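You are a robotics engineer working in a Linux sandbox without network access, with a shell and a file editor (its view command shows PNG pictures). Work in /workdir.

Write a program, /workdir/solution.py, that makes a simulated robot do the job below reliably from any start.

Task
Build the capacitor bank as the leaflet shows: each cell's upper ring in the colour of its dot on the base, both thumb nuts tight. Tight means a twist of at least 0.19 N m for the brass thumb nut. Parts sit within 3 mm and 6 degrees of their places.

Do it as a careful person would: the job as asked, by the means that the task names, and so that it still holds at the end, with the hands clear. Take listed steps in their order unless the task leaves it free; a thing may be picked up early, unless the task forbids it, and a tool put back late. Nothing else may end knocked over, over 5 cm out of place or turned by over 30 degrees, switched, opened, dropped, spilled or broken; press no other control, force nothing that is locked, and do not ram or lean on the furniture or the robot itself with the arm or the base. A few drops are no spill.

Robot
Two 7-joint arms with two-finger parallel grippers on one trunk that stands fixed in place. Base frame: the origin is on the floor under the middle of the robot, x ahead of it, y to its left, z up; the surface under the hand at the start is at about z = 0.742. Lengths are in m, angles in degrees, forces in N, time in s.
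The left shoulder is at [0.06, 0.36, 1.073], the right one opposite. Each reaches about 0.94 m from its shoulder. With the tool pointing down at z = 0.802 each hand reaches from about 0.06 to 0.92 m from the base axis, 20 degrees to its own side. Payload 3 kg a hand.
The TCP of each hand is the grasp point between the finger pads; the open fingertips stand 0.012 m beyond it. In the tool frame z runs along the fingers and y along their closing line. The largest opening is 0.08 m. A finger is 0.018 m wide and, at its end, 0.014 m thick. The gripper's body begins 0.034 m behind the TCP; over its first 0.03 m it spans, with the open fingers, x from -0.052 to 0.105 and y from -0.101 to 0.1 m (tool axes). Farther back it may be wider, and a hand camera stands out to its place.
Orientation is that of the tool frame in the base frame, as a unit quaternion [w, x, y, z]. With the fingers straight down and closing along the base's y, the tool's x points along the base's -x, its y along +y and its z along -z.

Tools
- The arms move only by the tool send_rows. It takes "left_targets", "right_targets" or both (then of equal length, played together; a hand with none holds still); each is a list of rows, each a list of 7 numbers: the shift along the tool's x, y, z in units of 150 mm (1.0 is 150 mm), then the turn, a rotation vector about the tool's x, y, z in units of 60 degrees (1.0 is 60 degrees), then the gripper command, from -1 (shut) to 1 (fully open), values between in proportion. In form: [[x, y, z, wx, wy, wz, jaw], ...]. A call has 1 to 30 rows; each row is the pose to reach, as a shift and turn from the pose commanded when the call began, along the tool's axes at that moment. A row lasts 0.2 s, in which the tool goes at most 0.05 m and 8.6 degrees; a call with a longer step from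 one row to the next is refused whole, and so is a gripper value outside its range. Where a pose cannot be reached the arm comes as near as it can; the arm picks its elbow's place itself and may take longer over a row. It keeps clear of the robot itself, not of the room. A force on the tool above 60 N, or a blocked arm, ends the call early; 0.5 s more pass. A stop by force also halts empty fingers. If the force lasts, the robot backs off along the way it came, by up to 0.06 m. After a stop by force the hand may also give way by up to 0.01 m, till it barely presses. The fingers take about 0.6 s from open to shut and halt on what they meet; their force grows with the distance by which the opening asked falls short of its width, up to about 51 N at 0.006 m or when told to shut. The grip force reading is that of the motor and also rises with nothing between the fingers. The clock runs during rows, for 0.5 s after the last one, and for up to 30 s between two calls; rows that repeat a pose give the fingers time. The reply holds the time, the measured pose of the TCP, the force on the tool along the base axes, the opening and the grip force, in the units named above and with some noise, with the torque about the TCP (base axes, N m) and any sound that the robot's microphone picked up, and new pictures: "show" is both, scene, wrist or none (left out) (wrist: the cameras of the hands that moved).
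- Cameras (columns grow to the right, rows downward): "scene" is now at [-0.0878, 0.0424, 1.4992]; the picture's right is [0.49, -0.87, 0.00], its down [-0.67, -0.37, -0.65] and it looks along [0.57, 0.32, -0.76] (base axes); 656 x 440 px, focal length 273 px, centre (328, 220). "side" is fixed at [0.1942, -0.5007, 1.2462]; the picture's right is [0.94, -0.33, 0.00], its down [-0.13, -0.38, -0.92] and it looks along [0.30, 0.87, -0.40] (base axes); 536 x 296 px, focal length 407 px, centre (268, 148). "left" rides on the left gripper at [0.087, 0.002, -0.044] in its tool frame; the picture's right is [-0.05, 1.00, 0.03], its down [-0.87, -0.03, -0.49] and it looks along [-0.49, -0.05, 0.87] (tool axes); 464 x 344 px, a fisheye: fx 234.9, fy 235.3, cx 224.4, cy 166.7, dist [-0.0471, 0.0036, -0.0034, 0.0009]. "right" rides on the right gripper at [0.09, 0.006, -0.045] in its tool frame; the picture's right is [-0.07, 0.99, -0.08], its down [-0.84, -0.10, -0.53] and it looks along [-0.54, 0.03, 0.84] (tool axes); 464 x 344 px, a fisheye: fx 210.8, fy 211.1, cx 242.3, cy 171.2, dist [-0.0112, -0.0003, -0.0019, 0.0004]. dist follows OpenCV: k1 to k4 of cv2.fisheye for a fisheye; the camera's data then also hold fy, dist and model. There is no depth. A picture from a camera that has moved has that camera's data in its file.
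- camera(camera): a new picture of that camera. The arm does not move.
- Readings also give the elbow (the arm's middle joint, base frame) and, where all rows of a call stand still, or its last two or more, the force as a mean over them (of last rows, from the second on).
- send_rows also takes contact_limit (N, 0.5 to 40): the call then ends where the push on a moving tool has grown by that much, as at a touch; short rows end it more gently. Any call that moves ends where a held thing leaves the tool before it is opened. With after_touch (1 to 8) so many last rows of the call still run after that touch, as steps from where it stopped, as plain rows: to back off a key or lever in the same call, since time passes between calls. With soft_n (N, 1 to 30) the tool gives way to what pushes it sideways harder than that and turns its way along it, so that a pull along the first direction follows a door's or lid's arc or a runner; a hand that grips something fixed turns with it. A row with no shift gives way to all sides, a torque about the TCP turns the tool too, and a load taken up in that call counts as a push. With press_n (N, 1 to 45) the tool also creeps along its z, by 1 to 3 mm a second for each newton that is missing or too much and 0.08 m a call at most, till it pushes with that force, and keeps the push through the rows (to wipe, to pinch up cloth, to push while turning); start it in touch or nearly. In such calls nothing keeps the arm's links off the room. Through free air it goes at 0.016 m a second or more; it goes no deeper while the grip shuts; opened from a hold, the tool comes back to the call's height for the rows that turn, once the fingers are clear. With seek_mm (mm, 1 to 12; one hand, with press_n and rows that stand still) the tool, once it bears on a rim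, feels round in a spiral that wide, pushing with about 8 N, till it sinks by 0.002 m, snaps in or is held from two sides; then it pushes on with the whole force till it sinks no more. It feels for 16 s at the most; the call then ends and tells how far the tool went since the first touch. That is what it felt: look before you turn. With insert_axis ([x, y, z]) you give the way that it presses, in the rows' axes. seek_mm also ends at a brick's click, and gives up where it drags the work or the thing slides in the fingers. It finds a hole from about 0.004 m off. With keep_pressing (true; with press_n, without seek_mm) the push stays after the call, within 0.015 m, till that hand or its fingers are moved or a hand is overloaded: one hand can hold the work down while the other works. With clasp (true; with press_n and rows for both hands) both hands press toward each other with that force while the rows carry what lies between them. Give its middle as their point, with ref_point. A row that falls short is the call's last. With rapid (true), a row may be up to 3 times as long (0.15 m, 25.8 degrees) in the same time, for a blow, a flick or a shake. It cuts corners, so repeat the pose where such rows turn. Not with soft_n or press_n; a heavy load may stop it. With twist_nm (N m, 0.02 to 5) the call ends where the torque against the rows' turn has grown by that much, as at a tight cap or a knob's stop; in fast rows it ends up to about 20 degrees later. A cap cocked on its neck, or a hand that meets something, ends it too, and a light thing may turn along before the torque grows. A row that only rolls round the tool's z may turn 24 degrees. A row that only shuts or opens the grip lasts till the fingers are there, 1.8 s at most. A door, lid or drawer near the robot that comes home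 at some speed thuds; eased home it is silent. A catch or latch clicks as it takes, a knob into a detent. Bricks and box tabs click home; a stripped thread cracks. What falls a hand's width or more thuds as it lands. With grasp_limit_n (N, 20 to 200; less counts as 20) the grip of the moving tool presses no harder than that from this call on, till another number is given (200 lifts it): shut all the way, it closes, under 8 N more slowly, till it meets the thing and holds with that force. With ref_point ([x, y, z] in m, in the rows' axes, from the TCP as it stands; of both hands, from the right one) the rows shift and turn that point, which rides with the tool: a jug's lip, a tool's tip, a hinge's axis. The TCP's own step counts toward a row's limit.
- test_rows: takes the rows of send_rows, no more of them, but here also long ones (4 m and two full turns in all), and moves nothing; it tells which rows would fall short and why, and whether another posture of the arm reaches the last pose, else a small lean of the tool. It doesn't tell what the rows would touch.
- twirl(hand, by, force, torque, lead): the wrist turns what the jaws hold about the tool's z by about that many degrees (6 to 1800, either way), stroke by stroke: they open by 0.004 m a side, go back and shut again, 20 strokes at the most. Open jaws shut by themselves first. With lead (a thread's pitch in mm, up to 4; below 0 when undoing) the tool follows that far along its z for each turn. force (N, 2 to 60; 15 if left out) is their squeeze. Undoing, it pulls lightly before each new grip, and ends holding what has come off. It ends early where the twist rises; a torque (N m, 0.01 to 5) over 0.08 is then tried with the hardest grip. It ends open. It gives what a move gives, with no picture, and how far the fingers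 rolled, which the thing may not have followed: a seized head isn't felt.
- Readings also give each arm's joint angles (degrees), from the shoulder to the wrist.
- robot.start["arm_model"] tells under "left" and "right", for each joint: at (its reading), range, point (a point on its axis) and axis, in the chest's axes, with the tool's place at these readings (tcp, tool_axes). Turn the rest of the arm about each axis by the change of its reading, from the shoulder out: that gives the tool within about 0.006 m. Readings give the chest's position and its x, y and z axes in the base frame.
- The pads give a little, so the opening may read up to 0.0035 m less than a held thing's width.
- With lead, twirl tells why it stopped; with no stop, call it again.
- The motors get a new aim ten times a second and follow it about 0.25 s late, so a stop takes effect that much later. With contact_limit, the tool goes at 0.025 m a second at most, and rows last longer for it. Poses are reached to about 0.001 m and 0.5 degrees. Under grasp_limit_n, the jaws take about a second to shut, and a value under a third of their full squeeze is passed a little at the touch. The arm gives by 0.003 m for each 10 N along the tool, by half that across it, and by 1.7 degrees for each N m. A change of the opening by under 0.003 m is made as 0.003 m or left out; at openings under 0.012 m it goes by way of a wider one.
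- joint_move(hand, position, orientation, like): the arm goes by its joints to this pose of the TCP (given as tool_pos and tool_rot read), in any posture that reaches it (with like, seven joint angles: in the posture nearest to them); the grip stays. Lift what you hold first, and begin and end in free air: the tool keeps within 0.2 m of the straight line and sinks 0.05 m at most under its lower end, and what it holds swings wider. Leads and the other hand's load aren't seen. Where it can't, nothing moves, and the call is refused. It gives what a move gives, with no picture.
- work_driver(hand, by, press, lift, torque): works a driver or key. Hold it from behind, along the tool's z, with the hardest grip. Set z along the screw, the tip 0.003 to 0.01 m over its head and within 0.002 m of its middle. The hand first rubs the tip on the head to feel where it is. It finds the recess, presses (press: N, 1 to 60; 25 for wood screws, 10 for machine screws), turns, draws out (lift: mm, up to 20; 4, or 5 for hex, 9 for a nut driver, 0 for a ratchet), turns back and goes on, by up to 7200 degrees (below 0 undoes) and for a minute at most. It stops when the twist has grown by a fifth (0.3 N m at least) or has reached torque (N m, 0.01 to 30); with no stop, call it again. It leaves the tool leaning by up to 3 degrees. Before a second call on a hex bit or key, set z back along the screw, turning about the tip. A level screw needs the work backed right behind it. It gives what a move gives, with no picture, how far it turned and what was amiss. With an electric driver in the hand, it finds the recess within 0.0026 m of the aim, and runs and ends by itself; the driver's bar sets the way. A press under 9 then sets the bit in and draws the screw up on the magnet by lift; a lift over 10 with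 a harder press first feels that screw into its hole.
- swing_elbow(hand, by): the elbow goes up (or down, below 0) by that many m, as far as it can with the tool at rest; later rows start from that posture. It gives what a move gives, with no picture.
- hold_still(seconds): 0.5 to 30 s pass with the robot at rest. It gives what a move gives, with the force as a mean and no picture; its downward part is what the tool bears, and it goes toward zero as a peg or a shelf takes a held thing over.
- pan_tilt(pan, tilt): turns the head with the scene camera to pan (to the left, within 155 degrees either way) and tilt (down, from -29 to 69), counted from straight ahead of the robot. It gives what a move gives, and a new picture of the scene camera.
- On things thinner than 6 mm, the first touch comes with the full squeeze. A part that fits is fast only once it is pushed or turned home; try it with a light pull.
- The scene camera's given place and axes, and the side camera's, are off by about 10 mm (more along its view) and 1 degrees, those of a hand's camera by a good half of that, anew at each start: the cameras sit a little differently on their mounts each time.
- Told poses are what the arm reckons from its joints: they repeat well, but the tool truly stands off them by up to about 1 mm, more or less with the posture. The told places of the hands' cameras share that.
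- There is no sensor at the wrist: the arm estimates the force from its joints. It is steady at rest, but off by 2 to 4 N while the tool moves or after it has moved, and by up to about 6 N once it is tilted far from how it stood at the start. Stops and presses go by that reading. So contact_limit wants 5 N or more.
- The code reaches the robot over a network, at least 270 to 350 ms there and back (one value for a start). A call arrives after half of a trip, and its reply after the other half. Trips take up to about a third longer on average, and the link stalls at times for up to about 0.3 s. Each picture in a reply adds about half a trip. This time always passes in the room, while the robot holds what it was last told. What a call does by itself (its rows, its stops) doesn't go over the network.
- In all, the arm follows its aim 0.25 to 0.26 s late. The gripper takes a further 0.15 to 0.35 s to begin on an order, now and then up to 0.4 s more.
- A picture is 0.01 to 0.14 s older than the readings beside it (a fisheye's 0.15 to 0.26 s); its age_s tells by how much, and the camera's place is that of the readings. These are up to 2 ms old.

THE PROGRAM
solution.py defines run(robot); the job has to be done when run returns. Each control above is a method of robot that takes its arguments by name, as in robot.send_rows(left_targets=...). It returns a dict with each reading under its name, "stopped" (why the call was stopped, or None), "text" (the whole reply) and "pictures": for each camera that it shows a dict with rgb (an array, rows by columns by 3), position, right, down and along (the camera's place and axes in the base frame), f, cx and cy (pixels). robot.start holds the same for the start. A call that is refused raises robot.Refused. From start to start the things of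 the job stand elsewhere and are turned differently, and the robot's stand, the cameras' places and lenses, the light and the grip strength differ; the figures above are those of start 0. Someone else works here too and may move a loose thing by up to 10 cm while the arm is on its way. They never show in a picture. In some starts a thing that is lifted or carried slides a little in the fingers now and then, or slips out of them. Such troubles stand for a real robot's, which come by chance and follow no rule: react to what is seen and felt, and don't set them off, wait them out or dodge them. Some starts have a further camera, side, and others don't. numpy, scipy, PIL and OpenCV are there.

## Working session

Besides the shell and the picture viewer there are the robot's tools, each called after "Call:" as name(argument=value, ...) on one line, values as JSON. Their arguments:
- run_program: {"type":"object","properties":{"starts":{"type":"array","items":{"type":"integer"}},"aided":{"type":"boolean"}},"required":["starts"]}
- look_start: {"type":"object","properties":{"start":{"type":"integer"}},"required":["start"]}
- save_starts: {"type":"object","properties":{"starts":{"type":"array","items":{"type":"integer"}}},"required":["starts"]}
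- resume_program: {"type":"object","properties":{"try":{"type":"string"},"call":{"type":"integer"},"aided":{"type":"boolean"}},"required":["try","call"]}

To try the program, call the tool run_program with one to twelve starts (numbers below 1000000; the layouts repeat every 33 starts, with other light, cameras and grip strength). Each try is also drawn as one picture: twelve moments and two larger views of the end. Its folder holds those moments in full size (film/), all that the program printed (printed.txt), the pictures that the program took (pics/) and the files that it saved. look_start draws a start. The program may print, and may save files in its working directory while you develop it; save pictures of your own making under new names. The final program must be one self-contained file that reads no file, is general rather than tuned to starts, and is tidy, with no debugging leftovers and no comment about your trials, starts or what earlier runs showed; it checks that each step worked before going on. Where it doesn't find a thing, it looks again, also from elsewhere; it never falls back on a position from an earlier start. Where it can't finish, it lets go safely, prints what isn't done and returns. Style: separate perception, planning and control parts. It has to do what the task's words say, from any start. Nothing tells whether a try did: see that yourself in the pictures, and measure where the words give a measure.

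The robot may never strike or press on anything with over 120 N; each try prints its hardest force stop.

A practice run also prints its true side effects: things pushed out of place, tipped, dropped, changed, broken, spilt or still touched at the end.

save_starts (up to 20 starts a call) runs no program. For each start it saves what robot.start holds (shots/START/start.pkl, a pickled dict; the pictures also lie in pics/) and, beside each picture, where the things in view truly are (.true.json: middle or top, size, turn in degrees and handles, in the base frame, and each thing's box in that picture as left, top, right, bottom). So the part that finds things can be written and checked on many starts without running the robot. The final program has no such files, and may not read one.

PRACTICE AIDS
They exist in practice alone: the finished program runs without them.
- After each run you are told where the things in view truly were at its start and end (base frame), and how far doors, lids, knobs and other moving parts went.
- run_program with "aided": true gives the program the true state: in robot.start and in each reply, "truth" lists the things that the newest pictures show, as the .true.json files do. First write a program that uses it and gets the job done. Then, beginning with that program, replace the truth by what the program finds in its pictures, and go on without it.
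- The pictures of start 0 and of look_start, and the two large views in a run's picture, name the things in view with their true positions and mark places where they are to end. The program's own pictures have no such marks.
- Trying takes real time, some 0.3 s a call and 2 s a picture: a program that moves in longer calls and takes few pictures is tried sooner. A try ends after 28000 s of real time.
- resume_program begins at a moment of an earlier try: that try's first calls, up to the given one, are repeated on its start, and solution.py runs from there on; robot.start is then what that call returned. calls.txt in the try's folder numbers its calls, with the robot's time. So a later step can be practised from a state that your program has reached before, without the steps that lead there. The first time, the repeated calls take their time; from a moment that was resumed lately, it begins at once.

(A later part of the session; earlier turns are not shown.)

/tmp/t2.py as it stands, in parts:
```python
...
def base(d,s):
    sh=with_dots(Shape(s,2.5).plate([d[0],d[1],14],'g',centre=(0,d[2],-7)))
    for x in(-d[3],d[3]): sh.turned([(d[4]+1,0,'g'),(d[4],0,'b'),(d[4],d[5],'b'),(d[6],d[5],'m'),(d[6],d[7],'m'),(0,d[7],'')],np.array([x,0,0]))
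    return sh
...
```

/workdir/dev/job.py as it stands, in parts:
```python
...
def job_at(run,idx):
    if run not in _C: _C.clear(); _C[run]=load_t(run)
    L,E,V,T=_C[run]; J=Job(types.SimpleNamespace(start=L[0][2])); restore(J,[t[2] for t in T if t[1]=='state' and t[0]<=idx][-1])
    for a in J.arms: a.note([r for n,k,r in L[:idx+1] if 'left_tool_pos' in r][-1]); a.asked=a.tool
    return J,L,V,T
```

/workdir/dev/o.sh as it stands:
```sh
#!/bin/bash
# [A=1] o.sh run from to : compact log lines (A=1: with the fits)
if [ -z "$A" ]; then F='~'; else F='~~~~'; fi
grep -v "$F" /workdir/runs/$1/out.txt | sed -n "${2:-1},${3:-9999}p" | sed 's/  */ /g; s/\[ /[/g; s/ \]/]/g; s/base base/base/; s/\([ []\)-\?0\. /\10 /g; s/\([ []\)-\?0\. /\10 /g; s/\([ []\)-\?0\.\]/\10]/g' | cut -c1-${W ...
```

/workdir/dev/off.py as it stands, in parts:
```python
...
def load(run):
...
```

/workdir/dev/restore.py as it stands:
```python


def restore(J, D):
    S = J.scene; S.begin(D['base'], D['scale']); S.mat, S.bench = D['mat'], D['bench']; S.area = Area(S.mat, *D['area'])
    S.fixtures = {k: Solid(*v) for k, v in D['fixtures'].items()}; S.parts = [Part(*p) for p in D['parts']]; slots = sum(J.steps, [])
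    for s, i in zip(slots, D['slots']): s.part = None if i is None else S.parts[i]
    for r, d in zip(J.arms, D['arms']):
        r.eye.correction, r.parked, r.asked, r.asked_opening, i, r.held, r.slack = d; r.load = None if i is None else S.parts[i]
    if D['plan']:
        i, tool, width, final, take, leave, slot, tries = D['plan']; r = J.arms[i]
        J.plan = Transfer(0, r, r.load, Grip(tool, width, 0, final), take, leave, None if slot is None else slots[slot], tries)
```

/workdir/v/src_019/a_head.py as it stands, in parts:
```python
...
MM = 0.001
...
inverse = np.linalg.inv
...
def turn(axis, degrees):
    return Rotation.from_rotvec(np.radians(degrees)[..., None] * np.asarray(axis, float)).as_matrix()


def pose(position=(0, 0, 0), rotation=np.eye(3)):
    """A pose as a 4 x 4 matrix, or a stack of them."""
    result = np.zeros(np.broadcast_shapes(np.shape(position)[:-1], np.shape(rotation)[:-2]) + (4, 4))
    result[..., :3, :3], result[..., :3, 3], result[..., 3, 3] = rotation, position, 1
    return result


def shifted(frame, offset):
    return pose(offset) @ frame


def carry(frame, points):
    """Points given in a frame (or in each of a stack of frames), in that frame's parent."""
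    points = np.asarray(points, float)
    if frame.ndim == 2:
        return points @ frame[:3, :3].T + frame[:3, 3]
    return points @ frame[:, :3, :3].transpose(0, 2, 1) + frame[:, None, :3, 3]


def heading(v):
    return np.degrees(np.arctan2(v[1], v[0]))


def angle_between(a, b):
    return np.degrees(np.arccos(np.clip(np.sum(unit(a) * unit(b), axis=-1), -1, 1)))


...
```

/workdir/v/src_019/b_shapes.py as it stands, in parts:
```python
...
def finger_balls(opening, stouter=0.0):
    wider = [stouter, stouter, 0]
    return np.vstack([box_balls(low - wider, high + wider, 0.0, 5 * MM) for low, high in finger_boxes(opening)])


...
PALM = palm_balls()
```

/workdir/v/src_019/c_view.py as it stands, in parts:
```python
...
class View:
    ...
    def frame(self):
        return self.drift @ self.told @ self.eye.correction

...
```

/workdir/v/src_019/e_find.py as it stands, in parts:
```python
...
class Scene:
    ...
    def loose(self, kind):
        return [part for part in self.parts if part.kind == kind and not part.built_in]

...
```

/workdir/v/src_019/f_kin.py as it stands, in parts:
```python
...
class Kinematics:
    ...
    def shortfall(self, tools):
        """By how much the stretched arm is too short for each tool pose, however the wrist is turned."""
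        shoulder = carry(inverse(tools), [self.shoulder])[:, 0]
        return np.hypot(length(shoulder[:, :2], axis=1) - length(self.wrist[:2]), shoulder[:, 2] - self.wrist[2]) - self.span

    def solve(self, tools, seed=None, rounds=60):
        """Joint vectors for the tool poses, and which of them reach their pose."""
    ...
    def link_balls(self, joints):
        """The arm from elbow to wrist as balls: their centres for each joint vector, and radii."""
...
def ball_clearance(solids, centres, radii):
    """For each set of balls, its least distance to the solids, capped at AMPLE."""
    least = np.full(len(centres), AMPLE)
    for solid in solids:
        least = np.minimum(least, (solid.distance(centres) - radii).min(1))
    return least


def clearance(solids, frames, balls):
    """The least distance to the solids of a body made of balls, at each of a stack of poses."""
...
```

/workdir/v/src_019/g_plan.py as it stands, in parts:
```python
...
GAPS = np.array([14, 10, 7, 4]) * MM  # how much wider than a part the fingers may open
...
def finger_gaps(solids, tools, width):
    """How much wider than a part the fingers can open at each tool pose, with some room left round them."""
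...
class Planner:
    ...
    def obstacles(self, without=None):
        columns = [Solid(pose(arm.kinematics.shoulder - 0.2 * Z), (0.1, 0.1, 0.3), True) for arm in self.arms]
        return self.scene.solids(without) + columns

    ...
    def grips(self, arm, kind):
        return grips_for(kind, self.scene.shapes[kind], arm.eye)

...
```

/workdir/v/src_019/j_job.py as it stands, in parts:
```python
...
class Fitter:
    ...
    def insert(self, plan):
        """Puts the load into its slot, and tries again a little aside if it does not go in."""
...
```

```bash
cd /workdir && sed -n 140,290p src/b_shapes.py; cat dev/ed.py dev/mock.py dev/rec.py dev/job.py
```

```text
        return self.edges[abs(self.edges[:, 0, 2] - height) < 1e-6], face[abs(face[:, 2] - height) < 1e-6]

    def facing(self, eye):
        """The edge samples that show from a place in the shape's frame, and which of them are outlines."""
        fronts = np.einsum("nij,nj->ni", self.edges[:, 2:], eye - self.edges[:, 0]) > 0
        shown = (fronts[:, 0] != fronts[:, 1]) | (self.marked & fronts.all(1))
        for solid in self.solids:
            shown[shown] = ~solid.hides(eye, self.edges[shown, 0])
        return self.edges[shown], ~fronts[shown].all(1)


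# ======================================================================================
# The kit and the hand
# ======================================================================================
# The kit's sizes are nominal and in mm; its one common scale is measured on the base. The base's frame
# lies on its top face between the rods, with x from the red end to the black end and the dots at -y.
# Every other part has its frame in its middle; a cell's z points to its red ring.

PITCH = 42
SEATS = (np.arange(6) - 2.5) * PITCH
DOTS = np.array([[x, -31.6, 0.0] for x in SEATS])
RODS = (-142, 142)
POCKETS = (-2 * PITCH, 0, 2 * PITCH)
ROD_HEIGHT, SPACER_HEIGHT, POCKET_HEIGHT, BASE_HEIGHT = 98, 16, 3.9, 14
SIZES = {"link": (67.7, 19.75, 6), "frame": (308, 50, 9), "bar": (308, 28, 8), "cell": (35, 35, 78),
         "red post": (20, 20, 22), "black post": (20, 20, 22), "nut": (26, 26, 13)}
COUNTS = {"link": 5, "frame": 1, "bar": 1, "cell": 6, "red post": 1, "black post": 1, "nut": 2}
BEAMS = ("frame", "bar")
PLATES = ("link", *BEAMS)
POSTS = ("red post", "black post")
CELL_BODY, CELL_IN_TRAY = 64, 43
NUT_RUN, THREAD_PITCH = 5.3, 1  # a nut's way from the start of the thread down to the bar, and its way in a turn

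# The workplace is built round its grey mat: corners (m) of what is fixed, from the mat's middle.
FURNITURE = {"bench": ((-1, -0.212, -0.05), (1.5, 1, 0)),
             "wall": ((-1, -1.5, -1), (-0.437, 1, 2)),
             "back wall": ((-1, 0.48, -1), (2, 1, 2)),
             "instruments": ((0.475, 0.045, 0), (1.5, 0.2, 0.1)),
             "fuse holder": ((0.445, 0.085, 0), (0.48, 0.135, 0.05)),
             "wiring chart": ((0.55, 0.2, 0), (1.5, 1, 0.35))}
LEAFLET_LEAN = 60


def with_dots(shape):
    for dot, paint in zip(DOTS, itertools.cycle(["red", "black"])):
        shape.turned([(5.5, 0, ""), (4.5, 0, paint), (0, 0, "")], dot)
    return shape


def base_shape(scale):
    shape = with_dots(Shape(scale).plate((314.5, 75, BASE_HEIGHT), "", centre=(0, 0, -BASE_HEIGHT / 2)))
    for x in RODS:
        shape.turned([(9, 0, ""), (8, 0, "black"), (8, SPACER_HEIGHT, "black"), (2.8, SPACER_HEIGHT, ""),
                      (2.8, ROD_HEIGHT, ""), (0, ROD_HEIGHT, "")], x * X)
    for x, end in itertools.product(POCKETS, (-1, 1)):
        shape.plate((2.6, 27, POCKET_HEIGHT), "", centre=(x + 36.15 * end, 0, POCKET_HEIGHT / 2))
        for y in (-12.2, 12.2):
            shape.plate((16.7, 2.6, POCKET_HEIGHT), "", centre=(x + 26.5 * end, y, POCKET_HEIGHT / 2))
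    return shape


def mat_shape():
    return Shape(spacing=12).plate((770, 380, 0.1), "")


def tray_shape(scale):
    return Shape(scale, 4).plate((207, 133, 22), "black", [(x, y, 19.5) for x in (-72, 0, 72) for y in (-35, 35)])


def kit_shapes(scale):
    def post(paint):
        return Shape(scale, 1.2).turned([(0, -11, "brass"), (9.8, -11, "brass"), (9.8, -5.3, "brass"), (5, -5.3, paint),
                                         (5, 8.8, paint), (3.5, 10.8, paint), (0, 10.8, "")])

    rod_holes = [(x, 0, 3.8) for x in RODS]
    return {
        "link": Shape(scale).plate(SIZES["link"], "copper", [(-21, 0, 4.4), (21, 0, 4.4)], 1),
        "frame": Shape(scale, 3).plate(SIZES["frame"], "dark", rod_holes + [(x, 0, 18.15) for x in SEATS], 1.5),
        "bar": Shape(scale).plate(SIZES["bar"], "white", rod_holes + [(x, 0, 5.8) for x in SEATS[::5]], 1.5),
        "cell": Shape(scale, 2.5).turned([
            (0, -39, ""), (2.9, -38.8, ""), (2.9, -34, ""), (7.9, -34, ""), (7.9, -32, "black"), (16.1, -32, "black"),
            (17.4, -30.7, "black"), (17.4, -24, "blue"), (17.4, 24, "red"), (17.4, 30.7, "red"), (16.1, 32, "red"),
            (7.9, 32, ""), (7.9, 34, ""), (2.9, 34, ""), (2.9, 38.8, ""), (0, 39, "")]),
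        "red post": post("red"),
        "black post": post("black"),
        "nut": Shape(scale, 1.5).turned([(0, -6.5, ""), (3.8, -6.5, "brass"), (7, -6.5, "brass"), (7, -2.5, "brass"),
                                         (12.45, -2.5, "brass"), (12.45, 6.5, "brass"), (3.8, 6.5, ""), (0, 6.5, "")])}


MAX_OPENING = 80 * MM
FINGERTIP = 12 * MM


def mirrored(low, high):
    """A box of one finger and its twin on the other."""
    return [(np.array(low), np.array(high)),
            (np.array([low[0], -high[1], low[2]]), np.array([high[0], -low[1], high[2]]))]


def finger_boxes(opening):
    """The fingers as boxes (lowest and highest corner) in the tool's frame."""
    boxes = []
    for half_x, y0, y1, z0, z1 in ((9, 0, 14, -6, 12), (9, 8, 20, -16, -6), (10, 12, 27, -35, -16)):
        boxes += mirrored([-half_x * MM, opening / 2 + y0 * MM, z0 * MM], [half_x * MM, opening / 2 + y1 * MM, z1 * MM])
    return boxes


def sight_blockers(opening):
    palm = Solid(pose([0, 0, -0.072]), (0.024, 0.105, 0.039))
    return [palm] + [Solid(pose((low + high) / 2), (high - low) / 2 + 2 * MM) for low, high in finger_boxes(opening)]


def box_balls(low, high, rounding, spacing):
    """Balls (x, y, z, radius) that line a box with rounded edges."""
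    low, high = np.asarray(low) + rounding, np.asarray(high) - rounding
    grid = lattice(*[np.linspace(a, b, int(np.ceil((b - a) / spacing)) + 1) for a, b in zip(low, high)])
    outside = np.ones(grid.shape[:3], bool)
    outside[1:-1, 1:-1, 1:-1] = False
    return np.c_[grid[outside], np.full(outside.sum(), rounding)]


def chain_balls(start, end, radius, count):
    return np.c_[np.linspace(start, end, count), np.full(count, radius)]


def moved_balls(frame, balls):
    return np.c_[carry(frame, balls[:, :3]), balls[:, 3]]


def finger_balls(opening, stouter=0.0):
    wider = [stouter, stouter, 0]
    return np.vstack([box_balls(low - wider, high + wider, 0.0, 5 * MM) for low, high in finger_boxes(opening)])


def palm_balls():
    """The hand behind the fingers in the tool's frame: palm, rear box, camera on its bracket, lens, wrist."""
    camera = moved_balls(pose([0.096, 0, -0.064], turn(Y, -34)), box_balls([-15, -18, -15], [15, 18, 15], 2, 7) * MM)
    return np.vstack([box_balls([-21, -102, -104], [21, 102, -34], 8, 10) * MM,
                      box_balls([-30, -40, -104], [30, 40, -44], 12, 14) * MM,
                      box_balls([-52, -18, -83], [-26, 18, -42], 1, 7) * MM,
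                      camera, chain_balls(camera[:, :3].mean(0), [0.025, 0, -0.097], 7 * MM, 9),
                      chain_balls([85, 3, -42], [90, 3, -50], 10, 2) * MM,
                      chain_balls([0, 0, -140], [0, 0, -200], 48, 4) * MM,
                      chain_balls([0, -89, -113], [0, 89, -113], 13, 14) * MM,
                      chain_balls([0, -72, -134], [0, 72, -134], 24, 9) * MM])


PALM = palm_balls()


class F:
    def __init__(s,name): s.p='/workdir/src/'+name+'.py'; s.t=open(s.p).read()
    def r(s,a,b):
        assert s.t.count(a)==1,(s.t.count(a),a); s.t=s.t.replace(a,b); return s.w()
    def cut(s,a,b,new):
        i=s.t.index(a); j=s.t.index(b,i+1) if b else len(s.t); s.t=s.t[:i]+new+s.t[j:]; return s.w()
    def w(s): open(s.p,'w').write(s.t); return s
from tplan import *
import sol
rng=np.random.default_rng(int(sys.argv[3])); P=float(sys.argv[2])
class Mock:
    class Refused(Exception): pass
    def setup(s,J): s.J=J; s.A={a.side:a for a in J.arms}; s.T={a.side:a.tool for a in J.arms}; s.Q={a.side:a.joints for a in J.arms}; s.W={k:.08 for k in s.T}; s.n=0; s.t=0
    def reply(s):
        r={'stopped':None}; s.n+=1; s.t+=.9
        for k,t in s.T.items(): r.update({k+'_tool_pos':t[:3,3],k+'_tool_rot':np.roll(Rotation.from_matrix(t[:3,:3]).as_quat(),1),k+'_joint angles':np.degrees(s.Q[k]),k+'_force':[0,0,0],k+'_moment':[0,0,rng.uniform(0,.6)*(s.W[k]<.029)],k+'_grip_width':s.W[k]})
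        return r
    def send_rows(s,**kw):
        k='left' if 'left_targets' in kw else 'right'; rows=np.array(kw[k+'_targets']); full=np.r_[np.zeros((1,7)),rows]
        d=length(np.diff(full[:,:3],axis=0),axis=1)*.15; assert d.max()<.05 and length(np.diff(full[:,3:6],axis=0),axis=1).max()*60<(24 if d.max()<1e-6 else 8.6)
        s.t+=np.maximum(d/.025 if 'contact_limit' in kw else 0*d,.2).sum()
        s.T[k]=s.T[k]@pose(rows[-1,:3]*.15,turn(rows[-1,3:6],60)); s.Q[k]=s.A[k].kinematics.solve(s.T[k][None],s.Q[k])[0][0]; w=(rows[-1,6]+1)*.04
        s.W[k]=.025*S.scale if w<.026*S.scale and all(x.part for x in J.steps[-1]) else w if w>0 else s.J.plan.grip.width-.001 if s.W[k]>0 and rng.random()>P/8 else 0
        return s.reply()
    def joint_move(s,hand,position,like,orientation):
        s.t+=abs(s.Q[hand]-np.radians(like)).max()/.75; s.T[hand]=pose(position,Rotation.from_quat(np.roll(orientation,-1)).as_matrix()); s.Q[hand]=np.radians(like); return s.reply()
    def twirl(s,hand,**k): s.W[hand]=.035; s.T[hand]=shifted(s.T[hand],(s.J.plan.leave-s.T[hand])[2,3]*Z); return dict(s.reply(),stopped='the twist reached the torque that was asked',text='')
    def camera(s,camera):
        s.n+=1; s.t+=.4; p=dict(s.start['pictures'][camera]); c=s.T[camera]@s.A[camera].eye.told_mount; p.update(position=c[:3,3],right=c[:3,0],down=c[:3,1],along=c[:3,2]); return {'pictures':{camera:p}}
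rb=Mock(); J=job_of([r for r in SURVEYS if r.endswith('start'+sys.argv[1])][0],rb); rb.setup(J); S=J.scene; ok=lambda:rng.random()>P
HOME=[(p,p.frame) for p in S.parts]
def review(v,a,c):
    for p,f in HOME:
        if p not in S.parts: p.frame=f; S.parts.append(p)
S.see_resting=lambda p,v:p.frame if ok() else None; S.see_nut=lambda p,s,v:p.frame if ok() else None; S.see_held=lambda p,h,s,v:(h if ok() else pose([.003,0,.002],turn(Y,3))@h) if ok() else None
S.see_bank=lambda v:v if ok() else []; S.see_placed=lambda p,pl,v:p.frame if ok() else None; S.review=review; J.lookout.survey=lambda:None
try: J.do()
except Trouble as t: print('GIVE UP',t)
J.wind_down(); print(rb.n,'calls',round(rb.t),'s')


# ---- dev recorder ----
import pickle as _pk, contextlib as _cl, time as _time, sys as _sys, traceback as _tb
np.set_printoptions(suppress=True, precision=2, linewidth=200)
LOG = []; TRACE = []; _NOW = [0]; _LAST = [0]; LIMIT = 2800; CALLS = 1300; _SEEN = set()
def trace(tag, *a):
    if tag == 'note': print(f'   [{len(LOG)-1}]', *[round(x, 1) if isinstance(x, float) else x.round(1) if isinstance(x, np.ndarray) else x for x in a]); return
    if tag == 'state':
        J = a[0]; S = J.scene; p = J.plan; slots = sum(J.steps, [])
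        TRACE.append((len(LOG)-1, tag, dict(base=S.base, scale=S.scale, mat=S.mat, bench=S.bench, area=(S.area.x, S.area.y),
            fixtures={k: (s.frame, s.half, s.round, s.holes) for k, s in S.fixtures.items()}, parts=[(q.kind, q.frame, q.built_in) for q in S.parts],
            slots=[s.part and S.parts.index(s.part) for s in slots], arms=[(r.eye.correction, r.parked, r.asked, r.asked_opening, r.load and S.parts.index(r.load), r.held, r.slack) for r in J.arms],
            plan=p and p.arm.load and (J.arms.index(p.arm), p.grip.tool, p.grip.width, p.grip.final, p.take, p.leave, p.slot and slots.index(p.slot), p.tries))))
        if _NOW[0] > LIMIT or len(LOG) > CALLS: raise Trouble('dev limit')
        return
    if tag == 'plan':
        if a[0] is _LAST[0]: return
        _LAST[0] = a[0]
        p = a[0]; print(f'   [{len(LOG)-1}] t={_NOW[0]:.0f} cost {p.cost:.1f} at {p.part.frame[:3,3]*1e3} tilt {angle_between(p.take[:3,2],-Z):.0f}/{angle_between(p.leave[:3,2],-Z):.0f} grip {p.grip.tool[:3,3]*1e3}')
        TRACE.append((len(LOG)-1, tag, p.part.kind, p.take, p.leave, p.grip.tool, p.slot and p.slot.name)); return
    kind, shape, guess, frame, views, screens, support, sure = a
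    v = views[0]; R = v.tool[:3, :3].T if tag == 'held' else np.eye(3)
    print(f'      [{len(LOG)-1}] ~{tag} {kind} d {(R@(frame-guess)[:3,3]*1e3).round(1)} r {(R@rotation_vector(frame[:3,:3]@guess[:3,:3].T)).round(1)} sup {support:.2f} {sure:.2f}')
    TRACE.append((len(LOG)-1, tag, kind, guess, frame, [(s.frame, s.half, s.round, s.holes) for s in screens], support, shape.unit / MM, v.eye.correction))
class _Rec:
    def __init__(s, robot): s._r = robot; s.start = robot.start; s.Refused = robot.Refused; LOG.append(('start', {}, robot.start))
    def __getattr__(s, name):
        f = getattr(s._r, name)
        def call(**kw):
            try: r = f(**kw)
            except s.Refused as e:
                LOG.append((name, kw, {'refused': str(e)})); print(f'   [{len(LOG)-1}] {name} REFUSED {e}'); raise
            LOG.append((name, kw, r)); _NOW[0] = r.get('clock', _NOW[0])
            if r.get('stopped') and 'as was asked' not in r['stopped']: print(f'   [{len(LOG)-1}] {name} STOP {r["stopped"].split("; the commanded")[0]}')
            for k in r:
                if not k.startswith(('left_', 'right_', 'chest', 'head', 'left joints', 'right joints', 'taken', 'stopped')) and k not in ('text', 'clock', 'truth', 'pictures') and (k, str(r[k])) not in _SEEN: _SEEN.add((k, str(r[k]))); print(f'   [{len(LOG)-1}] KEY {k}: {r[k]}')
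            return r
        return call
_run = run
def run(robot):
    try:
        with open('out.txt', 'w', buffering=1) as f, _cl.redirect_stdout(f):
            try: _run(_Rec(robot))
            except Exception: _tb.print_exc(file=f)
            print('cpu', round(_time.process_time(), 1))
    finally: _pk.dump(LOG, open('log.pkl', 'wb')); _pk.dump(TRACE, open('trace.pkl', 'wb'))
    print(''.join(open('out.txt').readlines()[-2:])[-250:])
"""job_at(run, idx): a Job with the state last saved at or before that call, and the arms as they stood at idx"""
from show import *
import types
exec(open('/workdir/dev/restore.py').read())
_C={}
def job_at(run,idx):
    if run not in _C: _C.clear(); _C[run]=load_t(run)
    L,E,V,T=_C[run]; J=Job(types.SimpleNamespace(start=L[0][2])); restore(J,[t[2] for t in T if t[1]=='state' and t[0]<=idx][-1])
    for a in J.arms: a.note([r for n,k,r in L[:idx+1] if 'left_tool_pos' in r][-1]); a.asked=a.tool
    return J,L,V,T
```

```bash
cd /workdir && export OMP_NUM_THREADS=1 OPENBLAS_NUM_THREADS=1; ls -d tries/019* runs/019* 2>/dev/null; cat dev/f.sh dev/tplan.py; cat dev/show.py | head -60; python3 dev/sum.py 019_start23 380 900 | tail -40
```

```text
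runs/019_start22
runs/019_start23
runs/019_start25
runs/019_start27
runs/019_start29
runs/019_start31
runs/019_start32
runs/019_start34
runs/019_start35
runs/019_start37
#!/bin/bash
# f.sh run from to : log lines with fits, by call number
A=1 /workdir/dev/o.sh $1 | awk -F'[][]' -v a=$2 -v b=$3 '{if($2+0>0 && $1==" ")n=$2+0; if(n>=a && n<=b)print}' | uniq | cut -c2-${W:-100}
import sys,os,time; sys.path.insert(0,'/workdir/dev')
from dims import *
class Fake: Refused=Exception
def job_of(r,rb=None):
    L,E,vs,o=survey(r); rb=rb or Fake(); rb.start=L[0][2]; J=Job(rb); S0=pickle.load(open(f'/workdir/runs/{r}/scene.pkl','rb'))
    S=J.scene; S.begin(S0.base,S0.scale); S.mat,S.parts,S.fixtures,S.area=S0.mat,S0.parts,S0.fixtures,S0.area; S.fixtures.update({name: S.block(*c) for name, c in FURNITURE.items()})
    for a in J.arms: a.eye.correction=o[a.side][1]
    return J
if __name__=='__main__':
  for r in SURVEYS[int(sys.argv[1])::int(sys.argv[2])]:
    J=job_of(r); S=J.scene; out=[]; t=time.time()
    try:
      for step in J.steps:
        for _ in range(14):
            slots=[s for s in step if s.part is None]
            if not slots: break
            p=J.planner.choose(slots); out.append('%s%s:%.1f(%.0f/%.0f)'%(p.arm.side[0].upper(),(p.slot.name[:2]+p.slot.name[-1]) if p.slot else '>'+p.part.kind[:2]+('E' if not p.grip.final else ''),p.cost,angle_between(p.take[:3,2],-Z),angle_between(p.leave[:3,2],-Z)))
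            p.part.frame=p.leave@inverse(p.grip.tool)
            if p.slot: p.slot.part=p.part; p.part.built_in=True
            for a in J.arms: a.parked=a is not p.arm
    except Trouble as e: out.append(str(e))
    print(r,round(time.time()-t),' '.join(out),flush=True)
"""show.py run [raw] [crop=l,t,r,b] [k=scale] [c=cols] idx... : pictures of a run with the fits drawn in"""
import sys; sys.path.insert(0,'/workdir/dev')
from dims import *
def load_t(run):
    L,E,V=load(run); T=pickle.load(open(f'/workdir/runs/{run}/trace.pkl','rb'))
    sc=[t[7] for t in T if t[1] in('see','held')][0]
    T=[t[:7]+(sc,)+t[8:] if t[1]=='base' else t for t in T]
    for t in T:
        if t[1] in('see','base','held') and t[0] in V: V[t[0]].eye.correction=t[8]
    return L,E,V,T
def shape_of(kind,s): return base_shape(s) if kind=='base' else kit_shapes(s)[kind]
if __name__=='__main__':
    run=sys.argv[1]; a=sys.argv[2:]; o=dict(x.split('=') for x in a if '=' in x); L,E,V,T=load_t(run); k=float(o.get('k',1.4)); ims=[]
    l,t_,r,b=map(int,o.get('crop','0,0,464,344').split(','))
    for i in [int(x) for x in a if x.isdigit()]:
        i=min(j for j in V if j>=i); v=V[i]; im=(255*(v.rgb.clip(0,255)/255)**.75).astype(np.uint8)[t_:b,l:r,::-1]; im=cv2.resize(im,None,fx=k,fy=k,interpolation=cv2.INTER_CUBIC)
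        for t in T:
            if t[0]==i and t[1] in('see','base','held') and 'raw' not in a:
                sh=shape_of(t[2],t[7]); e,_=sh.facing(carry(inverse(t[4]),v.place)); P=carry(t[4],e[:,0]); P=P[v.shows(P,[Solid(*s) for s in t[5]])]
                for p in (v.project(P)-[l,t_]+.5)*k-.5: cv2.circle(im,tuple(np.rint(p*8).astype(int)),6,{'see':(255,0,255),'base':(0,255,255),'held':(0,255,0)}[t[1]],-1,cv2.LINE_AA,3)
        cv2.putText(im,str(i),(4,16),0,.55,(0,255,255),2); ims.append(im)
    sheet(ims,min(len(ims),int(o.get('c',2))))
 =[0.4 0 0]
384 L cell 6 c0.5 0/0 s[0.9 0.7 0.3] =[0.8 0 0]
408 R UL2 c0.6 0/0 s[0.9 -0.3 1] =[0.9 0 0.4]
433 R link>free c5.1 0/0
440 R UL1 c1.7 0/0 s[0.8 0 0.6] =[0.7 0 0.8]
471 R red post c0.2 8/8 s[1.1 0.3 0.2] =[1.4 0 0] **495 no black post can be brought into its place** | giving up: there were too many troubles | not done: black post, clamp bar, left thumb nut, right thumb nut, tightening the left thumb nut, tightening th | cpu 291.0
```

```bash
cd /workdir && export OMP_NUM_THREADS=1 OPENBLAS_NUM_THREADS=1; cat > /tmp/a.py <<'E'
import sys; sys.path.insert(0,'/workdir/dev')
from job import *
np.set_printoptions(suppress=True,precision=1,linewidth=200)
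J,L,V,T=job_at('019_start23',495); S=J.scene; P=J.planner
print('base',S.base[:3,3]*1e3,heading(S.base[:3,0]),S.scale)
for p in S.parts:
    if not p.built_in: print(p.kind,carry(inverse(S.base),p.frame[:3,3])*1e3,p.frame[:3,3]*1e3)
post=S.loose('black post')[0]
for arm in J.arms:
    gs=P.grips(arm,post.kind); spins=pose(rotation=turn(Z,np.arange(0,360,10)))
    t=(post.frame@spins@np.array([g.tool for g in gs])[:,None]).reshape(-1,4,4); so=P.obstacles(post); w=gs[0].width
    ok=angle_between(t[:,:3,2],-Z)<66; print(arm.side,ok.sum(),end=' ')
    ok&=arm.kinematics.shortfall(t)<0; print('reach',ok.sum(),end=' ')
    ok&=clearance(so,shifted(t,1.5*MM*Z),finger_balls(w+GAPS[-1]))>.2*MM; print('fing',ok.sum(),end=' ')
    c=clearance(so,t,PALM); print('best palm',c[ok].max()*1e3 if ok.any() else None,end=' '); ok&=c>1.5*MM; print('palm',ok.sum(),end=' ')
    ok&=finger_gaps(so,t,w)>0; print('gap',ok.sum(),end=' ')
    j,r=arm.kinematics.solve(t); ok&=r; print('ik',ok.sum(),end=' ')
    c=ball_clearance(so,*arm.kinematics.link_balls(j)); print('links',(c[ok]>3*MM).sum())
print({k:(carry(inverse(S.base),s.frame[:3,3])*1e3,np.array(s.half)*1e3) for k,s in S.fixtures.items() if k in('leaflet','board')})
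E
python3 /tmp/a.py; ls runs/019_start23; python3 dev/show.py 019_start23 raw k=1.3 c=2 500 505
```

```text
base [650.6  77.2 757.8] -103.44938809062897 1.074575280798646
bar [   0.2 -196.1  -10.7] [459.8 122.6 747. ]
nut [134.9  99.8  -8.1] [716.2 -77.2 749.7]
nut [ 256.2 -179.6   -8.1] [ 416.3 -130.2  749.7]
black post [51.  79.3 -3.2] [715.9   9.1 754.6]
left 612 reach 428 fing 428 best palm -2.5863920859237877 palm 0 gap 0 ik 0 links 0
right 612 reach 412 fing 412 best palm -4.561839077178302 palm 0 gap 0 ik 0 links 0
{'leaflet': (array([-31.2, 261.1,  75.9]), array([210. , 151.2,  80. ])), 'board': (array([259. , -12.7,  -9.2]), array([135.,  20.,  10.]))}
calls.txt
film
film.png
log.pkl
out.txt
pics
printed.txt
solution.py
trace.pkl
```

View /workdir/v/m.png

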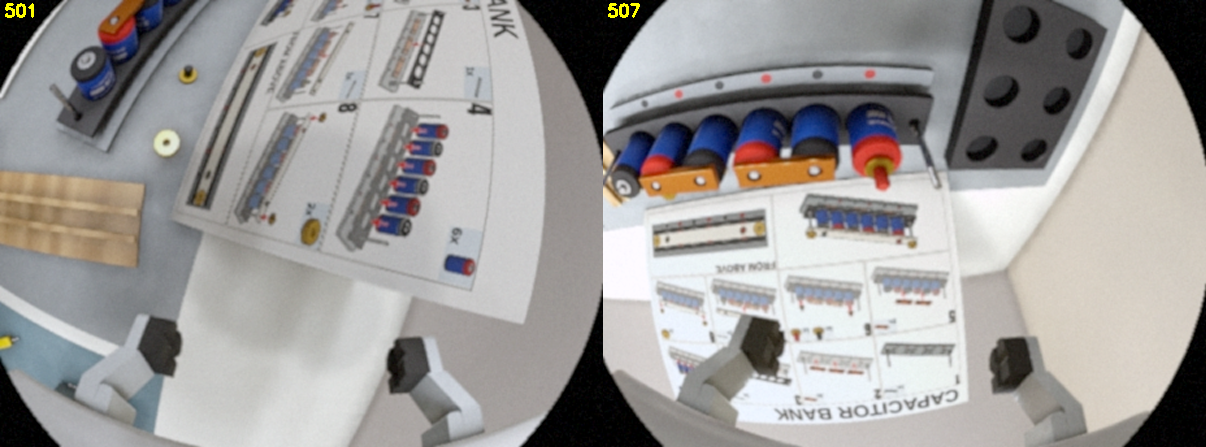

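```bash
cd /workdir && export OMP_NUM_THREADS=1 OPENBLAS_NUM_THREADS=1; cat > /tmp/a.py <<'E'
import sys,pickle; import numpy as np
L=pickle.load(open('/workdir/runs/019_start32/log.pkl','rb'))
print(L[0][2]['arm_model']['left']['range'],L[0][2]['arm_model']['right']['range'])
for i in range(268,280):
    n,k,r=L[i]
    if 'left_tool_pos' in r: print(i,n,r['left_joint angles'],r['left_elbow'],r['left_tool_pos'],(r.get('stopped')or'')[:50])
import collections
C=collections.Counter()
import re,glob
for f in sorted(glob.glob('/workdir/runs/019*/log.pkl')):
    L=pickle.load(open(f,'rb'))
    for i,(n,k,r) in enumerate(L[1:],1):
        if 'text' in r and n!='camera':
            for line in r['text'].split('\n'):
                if not re.match(r'(clock|left_|right_|chest|head|truth|picture)',line): C[re.sub(r'-?[\d.]+','#',line)[:230]]+=1
        if 'refused' in r: C['REF '+re.sub(r'-?[\d.]+','#',r['refused'])[:200]]+=1
for k,v in C.most_common(25): print(v,k)
E
python3 /tmp/a.py; cat dev/ikdev.py | head -30
```

```text
[[-164.0, 164.0], [-99.0, 99.0], [-164.0, 164.0], [6.0, 174.0], [-164.0, 164.0], [-33.0, 179.0], [-209.0, 119.0]] [[-164.0, 164.0], [-99.0, 99.0], [-164.0, 164.0], [6.0, 174.0], [-164.0, 164.0], [-33.0, 179.0], [-209.0, 119.0]]
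268 send_rows [29.0, 23.7, -10.9, 110.9, -22.8, 49.5, -62.7] [0.244, 0.276, 1.33] [0.6565, 0.2082, 0.9182] 
270 joint_move [-8.6, -7.4, -13.0, 160.3, -52.5, 20.7, 95.6] [0.0962, 0.3841, 1.3968] [0.4335, 0.4936, 0.8947] 
271 send_rows [-8.6, -7.4, -13.0, 160.3, -52.5, 20.7, 95.6] [0.0962, 0.3841, 1.3968] [0.4336, 0.4935, 0.8946] 
273 send_rows [35.5, 25.4, -65.3, 156.2, -74.6, -9.5, 119.9] [0.239, 0.3239, 1.3439] [0.4028, 0.5233, 0.8055] 
275 send_rows [35.1, 36.0, -60.7, 157.8, -54.9, -18.8, 106.9] [0.2798, 0.2931, 1.3052] [0.4024, 0.5227, 0.7755] 
276 send_rows [35.1, 36.1, -60.8, 157.8, -54.9, -18.9, 106.9] [0.2798, 0.2931, 1.3052] [0.4023, 0.5229, 0.7755] 
277 send_rows [43.4, -4.4, -74.5, 160.3, -75.2, 17.4, 108.3] [0.1131, 0.42, 1.39] [0.4001, 0.5212, 0.8561] stopped in row 8 (left hand): the arm was blocked 
279 joint_move [35.3, 3.2, -5.4, 140.1, 0.3, 36.7, -142.2] [0.1461, 0.3091, 1.384] [0.4798, 0.1185, 0.9189] 
2294 left joints allow a turn about the tool's z of: [#, #]
1377 right joints allow a turn about the tool's z of: [#, #]
179 hardest press of base, trunk or arm so far: # N
179 stops so far: #
41 stopped in row # (left hand): the force on the tool changed by as much as was asked; the commanded pose now lies on the row's line, as far along as the tool got
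24 stopped in row # (right hand): the force on the tool changed by as much as was asked; the commanded pose now lies on the row's line, as far along as the tool got
6 the right tool went since the first touch: [#, #, #]
4 REF row # steps farther than a row can; nothing moved
3 REF it found no way there; nothing moved
3 stopped in row # (right hand): it sank and bears again, or is held from two sides; the commanded pose is now the measured one
3 the left tool went since the first touch: [#, #, #]
1 stopped in row # (left hand): it sank and bears again, or is held from two sides; the commanded pose is now the measured one
1 the left forearm leant on something, up to # N
1 stopped in row # (left hand): the arm was blocked (forearm on something outside); the commanded pose is now the measured one
1 heard: thud
1 stopped (left hand): the held thing left the tool; the commanded pose is now the measured one
import sys; sys.path.insert(0,'/workdir/dev')
from off import *
rows=[]
for run in sys.argv[1:]:
    L=pickle.load(open(f'/workdir/runs/{run}/log.pkl','rb')); st=L[0][2]
    K={s:Kinematics(st['arm_model'][s],np.array(st['chest position'])) for s in('left','right')}; prev=st
    for i,(n,kw,r) in enumerate(L):
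        if 'left_tool_pos' not in r: continue
        if n in('send_rows','joint_move'):
            s=kw.get('hand') or ('left' if 'left_targets' in kw else 'right')
            rows.append((run,i,n,s,prev[s+'_joint angles'],r[s+'_joint angles'],tool_of(prev,s),tool_of(r,s),kw,r['stopped']))
        prev=r
pickle.dump((rows,K,st['arm_model']),open('/tmp/ik.pkl','wb'))
```

```bash
cd /workdir && export OMP_NUM_THREADS=1 OPENBLAS_NUM_THREADS=1; dev/f.sh 019_start32 108 117; echo; dev/f.sh 019_start37 438 446; echo; dev/f.sh 019_start35 372 381
```

```text
[115] ~base d [0.1 -0.5 -0.3] r [0 0 0.1] sup 0.75 0.00
[115] ~base d [-0.3 -0.1 -0.1] r [0 0 0] sup 0.78 0.00
[115] ~see link d [0.9 0 0] r [0 0 0] sup 0.90 0.60
[115] ~see link d [0.1 -0.2 0.4] r [0.5 -1.3 -0.1] sup 0.88 0.58
[115] ~see link d [0.9 -0.1 -4.4] r [-0.9 1.5 -0.2] sup 0.90 0.60
[115] lower link 2 [0.9 0 0] [0.3 0.8 0]
eft hand: link to lower link 3
[115] t=198 cost 1.0 at [587.59 -74.42 757.57] tilt 10/10 grip [0 0 10.68]

[444] ~base d [0 -0.5 -1.1] r [0 0 0] sup 0.73 0.00
[444] ~base d [0 0.1 -0.7] r [0 0 0] sup 0.75 0.00
[444] ~see red post d [0.4 0.4 0] r [0 0 0] sup 0.82 0.58
[444] ~see red post d [0.5 0.3 1.1] r [-1.8 -0.6 0.4] sup 0.83 0.59
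[444] ~see red post d [0.4 0.3 -3.9] r [-1.4 -0.4 -0.8] sup 0.83 0.60
[444] red post [0.6 0 0] [-0.5 0.3 0]
ight hand: black post to black post
[444] t=1019 cost 3.3 at [713.37 -225.49 749.27] tilt 32/32 grip [0 0 10.84]

[372] ~kept link d [-0.1 0.1 0.2] r [0 0 -0.1] sup 0.87 0.00
[372] ~held link d [-0.1 0.1 -0.2] r [0 0 0.1] sup 0.87 0.00
[374] ~kept link d [0 0 0.1] r [0.1 0 0] sup 0.79 0.00
[374] ~held link d [0 0 -0.1] r [0 -0.1 0] sup 0.79 0.00
[374] ~base d [0.2 0.3 0.6] r [0 0 0] sup 0.77 0.00
[376] ~kept link d [0 0 0] r [-0.1 0 0] sup 0.89 0.00
[376] ~held link d [0 0 0] r [0 0.1 0] sup 0.89 0.00
[376] ~base d [-0.6 0.4 0.6] r [0 0 0.1] sup 0.76 0.00
[379] ~kept link d [0 0 0] r [0.1 0 0] sup 0.67 0.00
[379] ~held link d [0 0 0] r [0 -0.1 0] sup 0.67 0.00
[379] ~base d [0.1 0 0.7] r [0 0 0] sup 0.77 0.00
[379] sink [0 -0.1 0] False miss [0.5 0.1 0.3]
```

```bash
cd /workdir && g(){ grep -n -m1 -A${3:-14} "^ *\[$2\] t=" runs/$1/out.txt | cut -c1-130; echo; }; g 019_start32 115 20; g 019_start37 444 12; grep -A14 "\[379\] sink" runs/019_start35/out.txt | cut -c1-130
```

```text
32:   [115] t=198 cost 1.0 at [587.59 -74.42 757.57] tilt 10/10 grip [ 0.    0.   10.68]
33-      [118] ~see link d [-0.7 -1.4 -0. ] r [-0.  -0.   0.1] sup 0.62 0.13
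34-      [118] ~see link d [-0.7 -1.4 -0. ] r [-0.  -0.   0.1] sup 0.63 0.13
35-trouble: the link is not where it was
36-      [131] ~base base d [1.2 1.  0. ] r [ 0.  -0.  -0.2] sup 0.74 0.00
37-      [131] ~base base d [ 2.3 -2.5 -0.2] r [-0.   0.  -0.4] sup 0.88 0.00
38-      [131] ~base base d [-0.6 -0.2 -0.3] r [-0.   0.   0.3] sup 0.80 0.00
39-      [131] ~base base d [-0.1  0.2 -0.2] r [ 0.  0. -0.] sup 0.78 0.00
40-right hand: link to lower link 1
41-   [131] t=222 cost 1.4 at [643.67 -73.46 754.52] tilt 10/10 grip [ 0.    0.   10.68]
42-      [135] ~see link d [ 0.   0.2 -0. ] r [-0.  -0.   0.1] sup 0.80 0.62
43-      [135] ~see link d [ 0.   0.2 -0. ] r [-0.  -0.   0.1] sup 0.80 0.62
44-      [137] ~see link d [-0.3 -0.1  0.6] r [-0.  0. -0.] sup 0.77 0.59
45-      [137] ~see link d [-0.3 -1.5  3.4] r [-0.  0. -0.] sup 0.77 0.58
46-      [137] ~see link d [-0.2  1.4 -2.2] r [-0.  0. -0.] sup 0.78 0.59
47-      [137] ~see link d [ 0.2  1.4 -0.3] r [-0.   0.  -0.1] sup 0.49 0.23
48-      [137] ~see link d [-0.1  2.9 -5. ] r [-0.  0. -0.] sup 0.77 0.58
49-      [137] ~see link d [-0.   0.4 -0. ] r [-0.  0. -0.] sup 0.78 0.59
50-      [137] ~see link d [-0.   0.4 -0. ] r [-0.  0. -0.] sup 0.78 0.59
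51-   [139] grip 18.7 19.8 14.0
52-      [141] ~kept link d [-0.2  0.   0. ] r [-0.2  0.  -0.1] sup 0.84 0.00

422:   [444] t=1019 cost 3.3 at [ 713.37 -225.49  749.27] tilt 32/32 grip [ 0.    0.   10.84]
423-      [448] ~see black post d [-0.4 -0.3 -0. ] r [-0.  0.  0.] sup 0.87 0.64
424-      [448] ~see black post d [-0.4 -0.3 -0. ] r [-0.  0.  0.] sup 0.87 0.64
425-      [450] ~see black post d [-0.1  0.3 -0.5] r [-0.  0.  0.] sup 0.90 0.68
426-      [450] ~see black post d [-0.   0.8 -0.2] r [ 0. -0. -0.] sup 0.94 0.74
427-      [450] ~see black post d [ 0.1  0.1 -1.2] r [-0. -0.  0.] sup 0.82 0.56
428-      [450] ~see black post d [-0.1  0.9  0.3] r [ 0. -0. -0.] sup 1.00 0.83
429-      [450] ~see black post d [-0.1 -0.2 -0.5] r [-0. -0.  0.] sup 0.71 0.42
430-      [450] ~see black post d [0. 0. 0.] r [0. 0. 0.] sup 0.00 0.00
431-      [450] ~see black post d [0. 0. 0.] r [0. 0. 0.] sup 0.00 0.00
432-trouble: the black post is not where it was
433-      [463] ~base base d [ 0.8 -0.7 -0.1] r [-0.  0.  0.] sup 0.75 0.00
434-      [463] ~base base d [ 0.9 -1.   0.1] r [-0.  -0.  -0.2] sup 0.68 0.00

   [379] sink [-0.  -0.1 -0. ] False miss [0.5 0.1 0.3]
      [387] ~base base d [ 0.4 -0.3 -0.1] r [-0. -0. -0.] sup 0.67 0.00
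      [387] ~base base d [-0.3 -0.6  0.9] r [-0. -0. -0.] sup 0.78 0.00
      [387] ~see link d [ 0.1 -0.2  0. ] r [-0.  -0.   0.3] sup 0.83 0.04
      [387] ~see link d [-0.2 -0.2  0.9] r [-4.2 -0.3  0.3] sup 0.84 0.17
      [387] ~see link d [ 0.2  0.  -3.1] r [-3.5 -0.3  0.6] sup 0.84 0.07
trouble: the upper link 1 is not to be seen in its place
      [400] ~base base d [0.4 0.2 0.5] r [-0.  -0.  -0.1] sup 0.66 0.00
      [400] ~base base d [1.7 0.2 0.3] r [ 0.  -0.   0.2] sup 0.66 0.00
      [400] ~base base d [ 0.8 -1.3  1.3] r [-0. -0.  0.] sup 0.73 0.00
      [400] ~base base d [ 0.2 -0.5  0.2] r [-0.   0.  -0.1] sup 0.64 0.00
      [406] ~base base d [-0.3  0.4  0.6] r [-0.  0.  0.] sup 0.75 0.00
      [406] ~base base d [-0.4  0.1  0.4] r [0. 0. 0.] sup 0.78 0.00
      [406] ~see link d [ 0.4 -0.4 -0. ] r [ 0.  -0.   0.2] sup 0.81 0.46
      [406] ~see link d [-0.2  0.2 -0.2] r [-0.3 -2.  -0.3] sup 0.82 0.46
```

```bash
cd /workdir && export OMP_NUM_THREADS=1 OPENBLAS_NUM_THREADS=1; python3 dev/show.py 019_start32 k=1.1 118; cp v/m.png v/m1.png; python3 dev/show.py 019_start37 k=1.1 raw 450; cp v/m.png v/m2.png;  python3 dev/show.py 019_start35 k=1.1 384 387; cp v/m.png v/m3.png; python3 -c "
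import cv2,numpy as np
a,b,c=[cv2.imread(f'v/m{i}.png') for i in(1,2,3)]
t=np.hstack([a,b]); w=min(t.shape[1],c.shape[1]); cv2.imwrite('v/m.png',np.vstack([t[:,:w],c[:,:w]]))"
```

```text
(no output)
```

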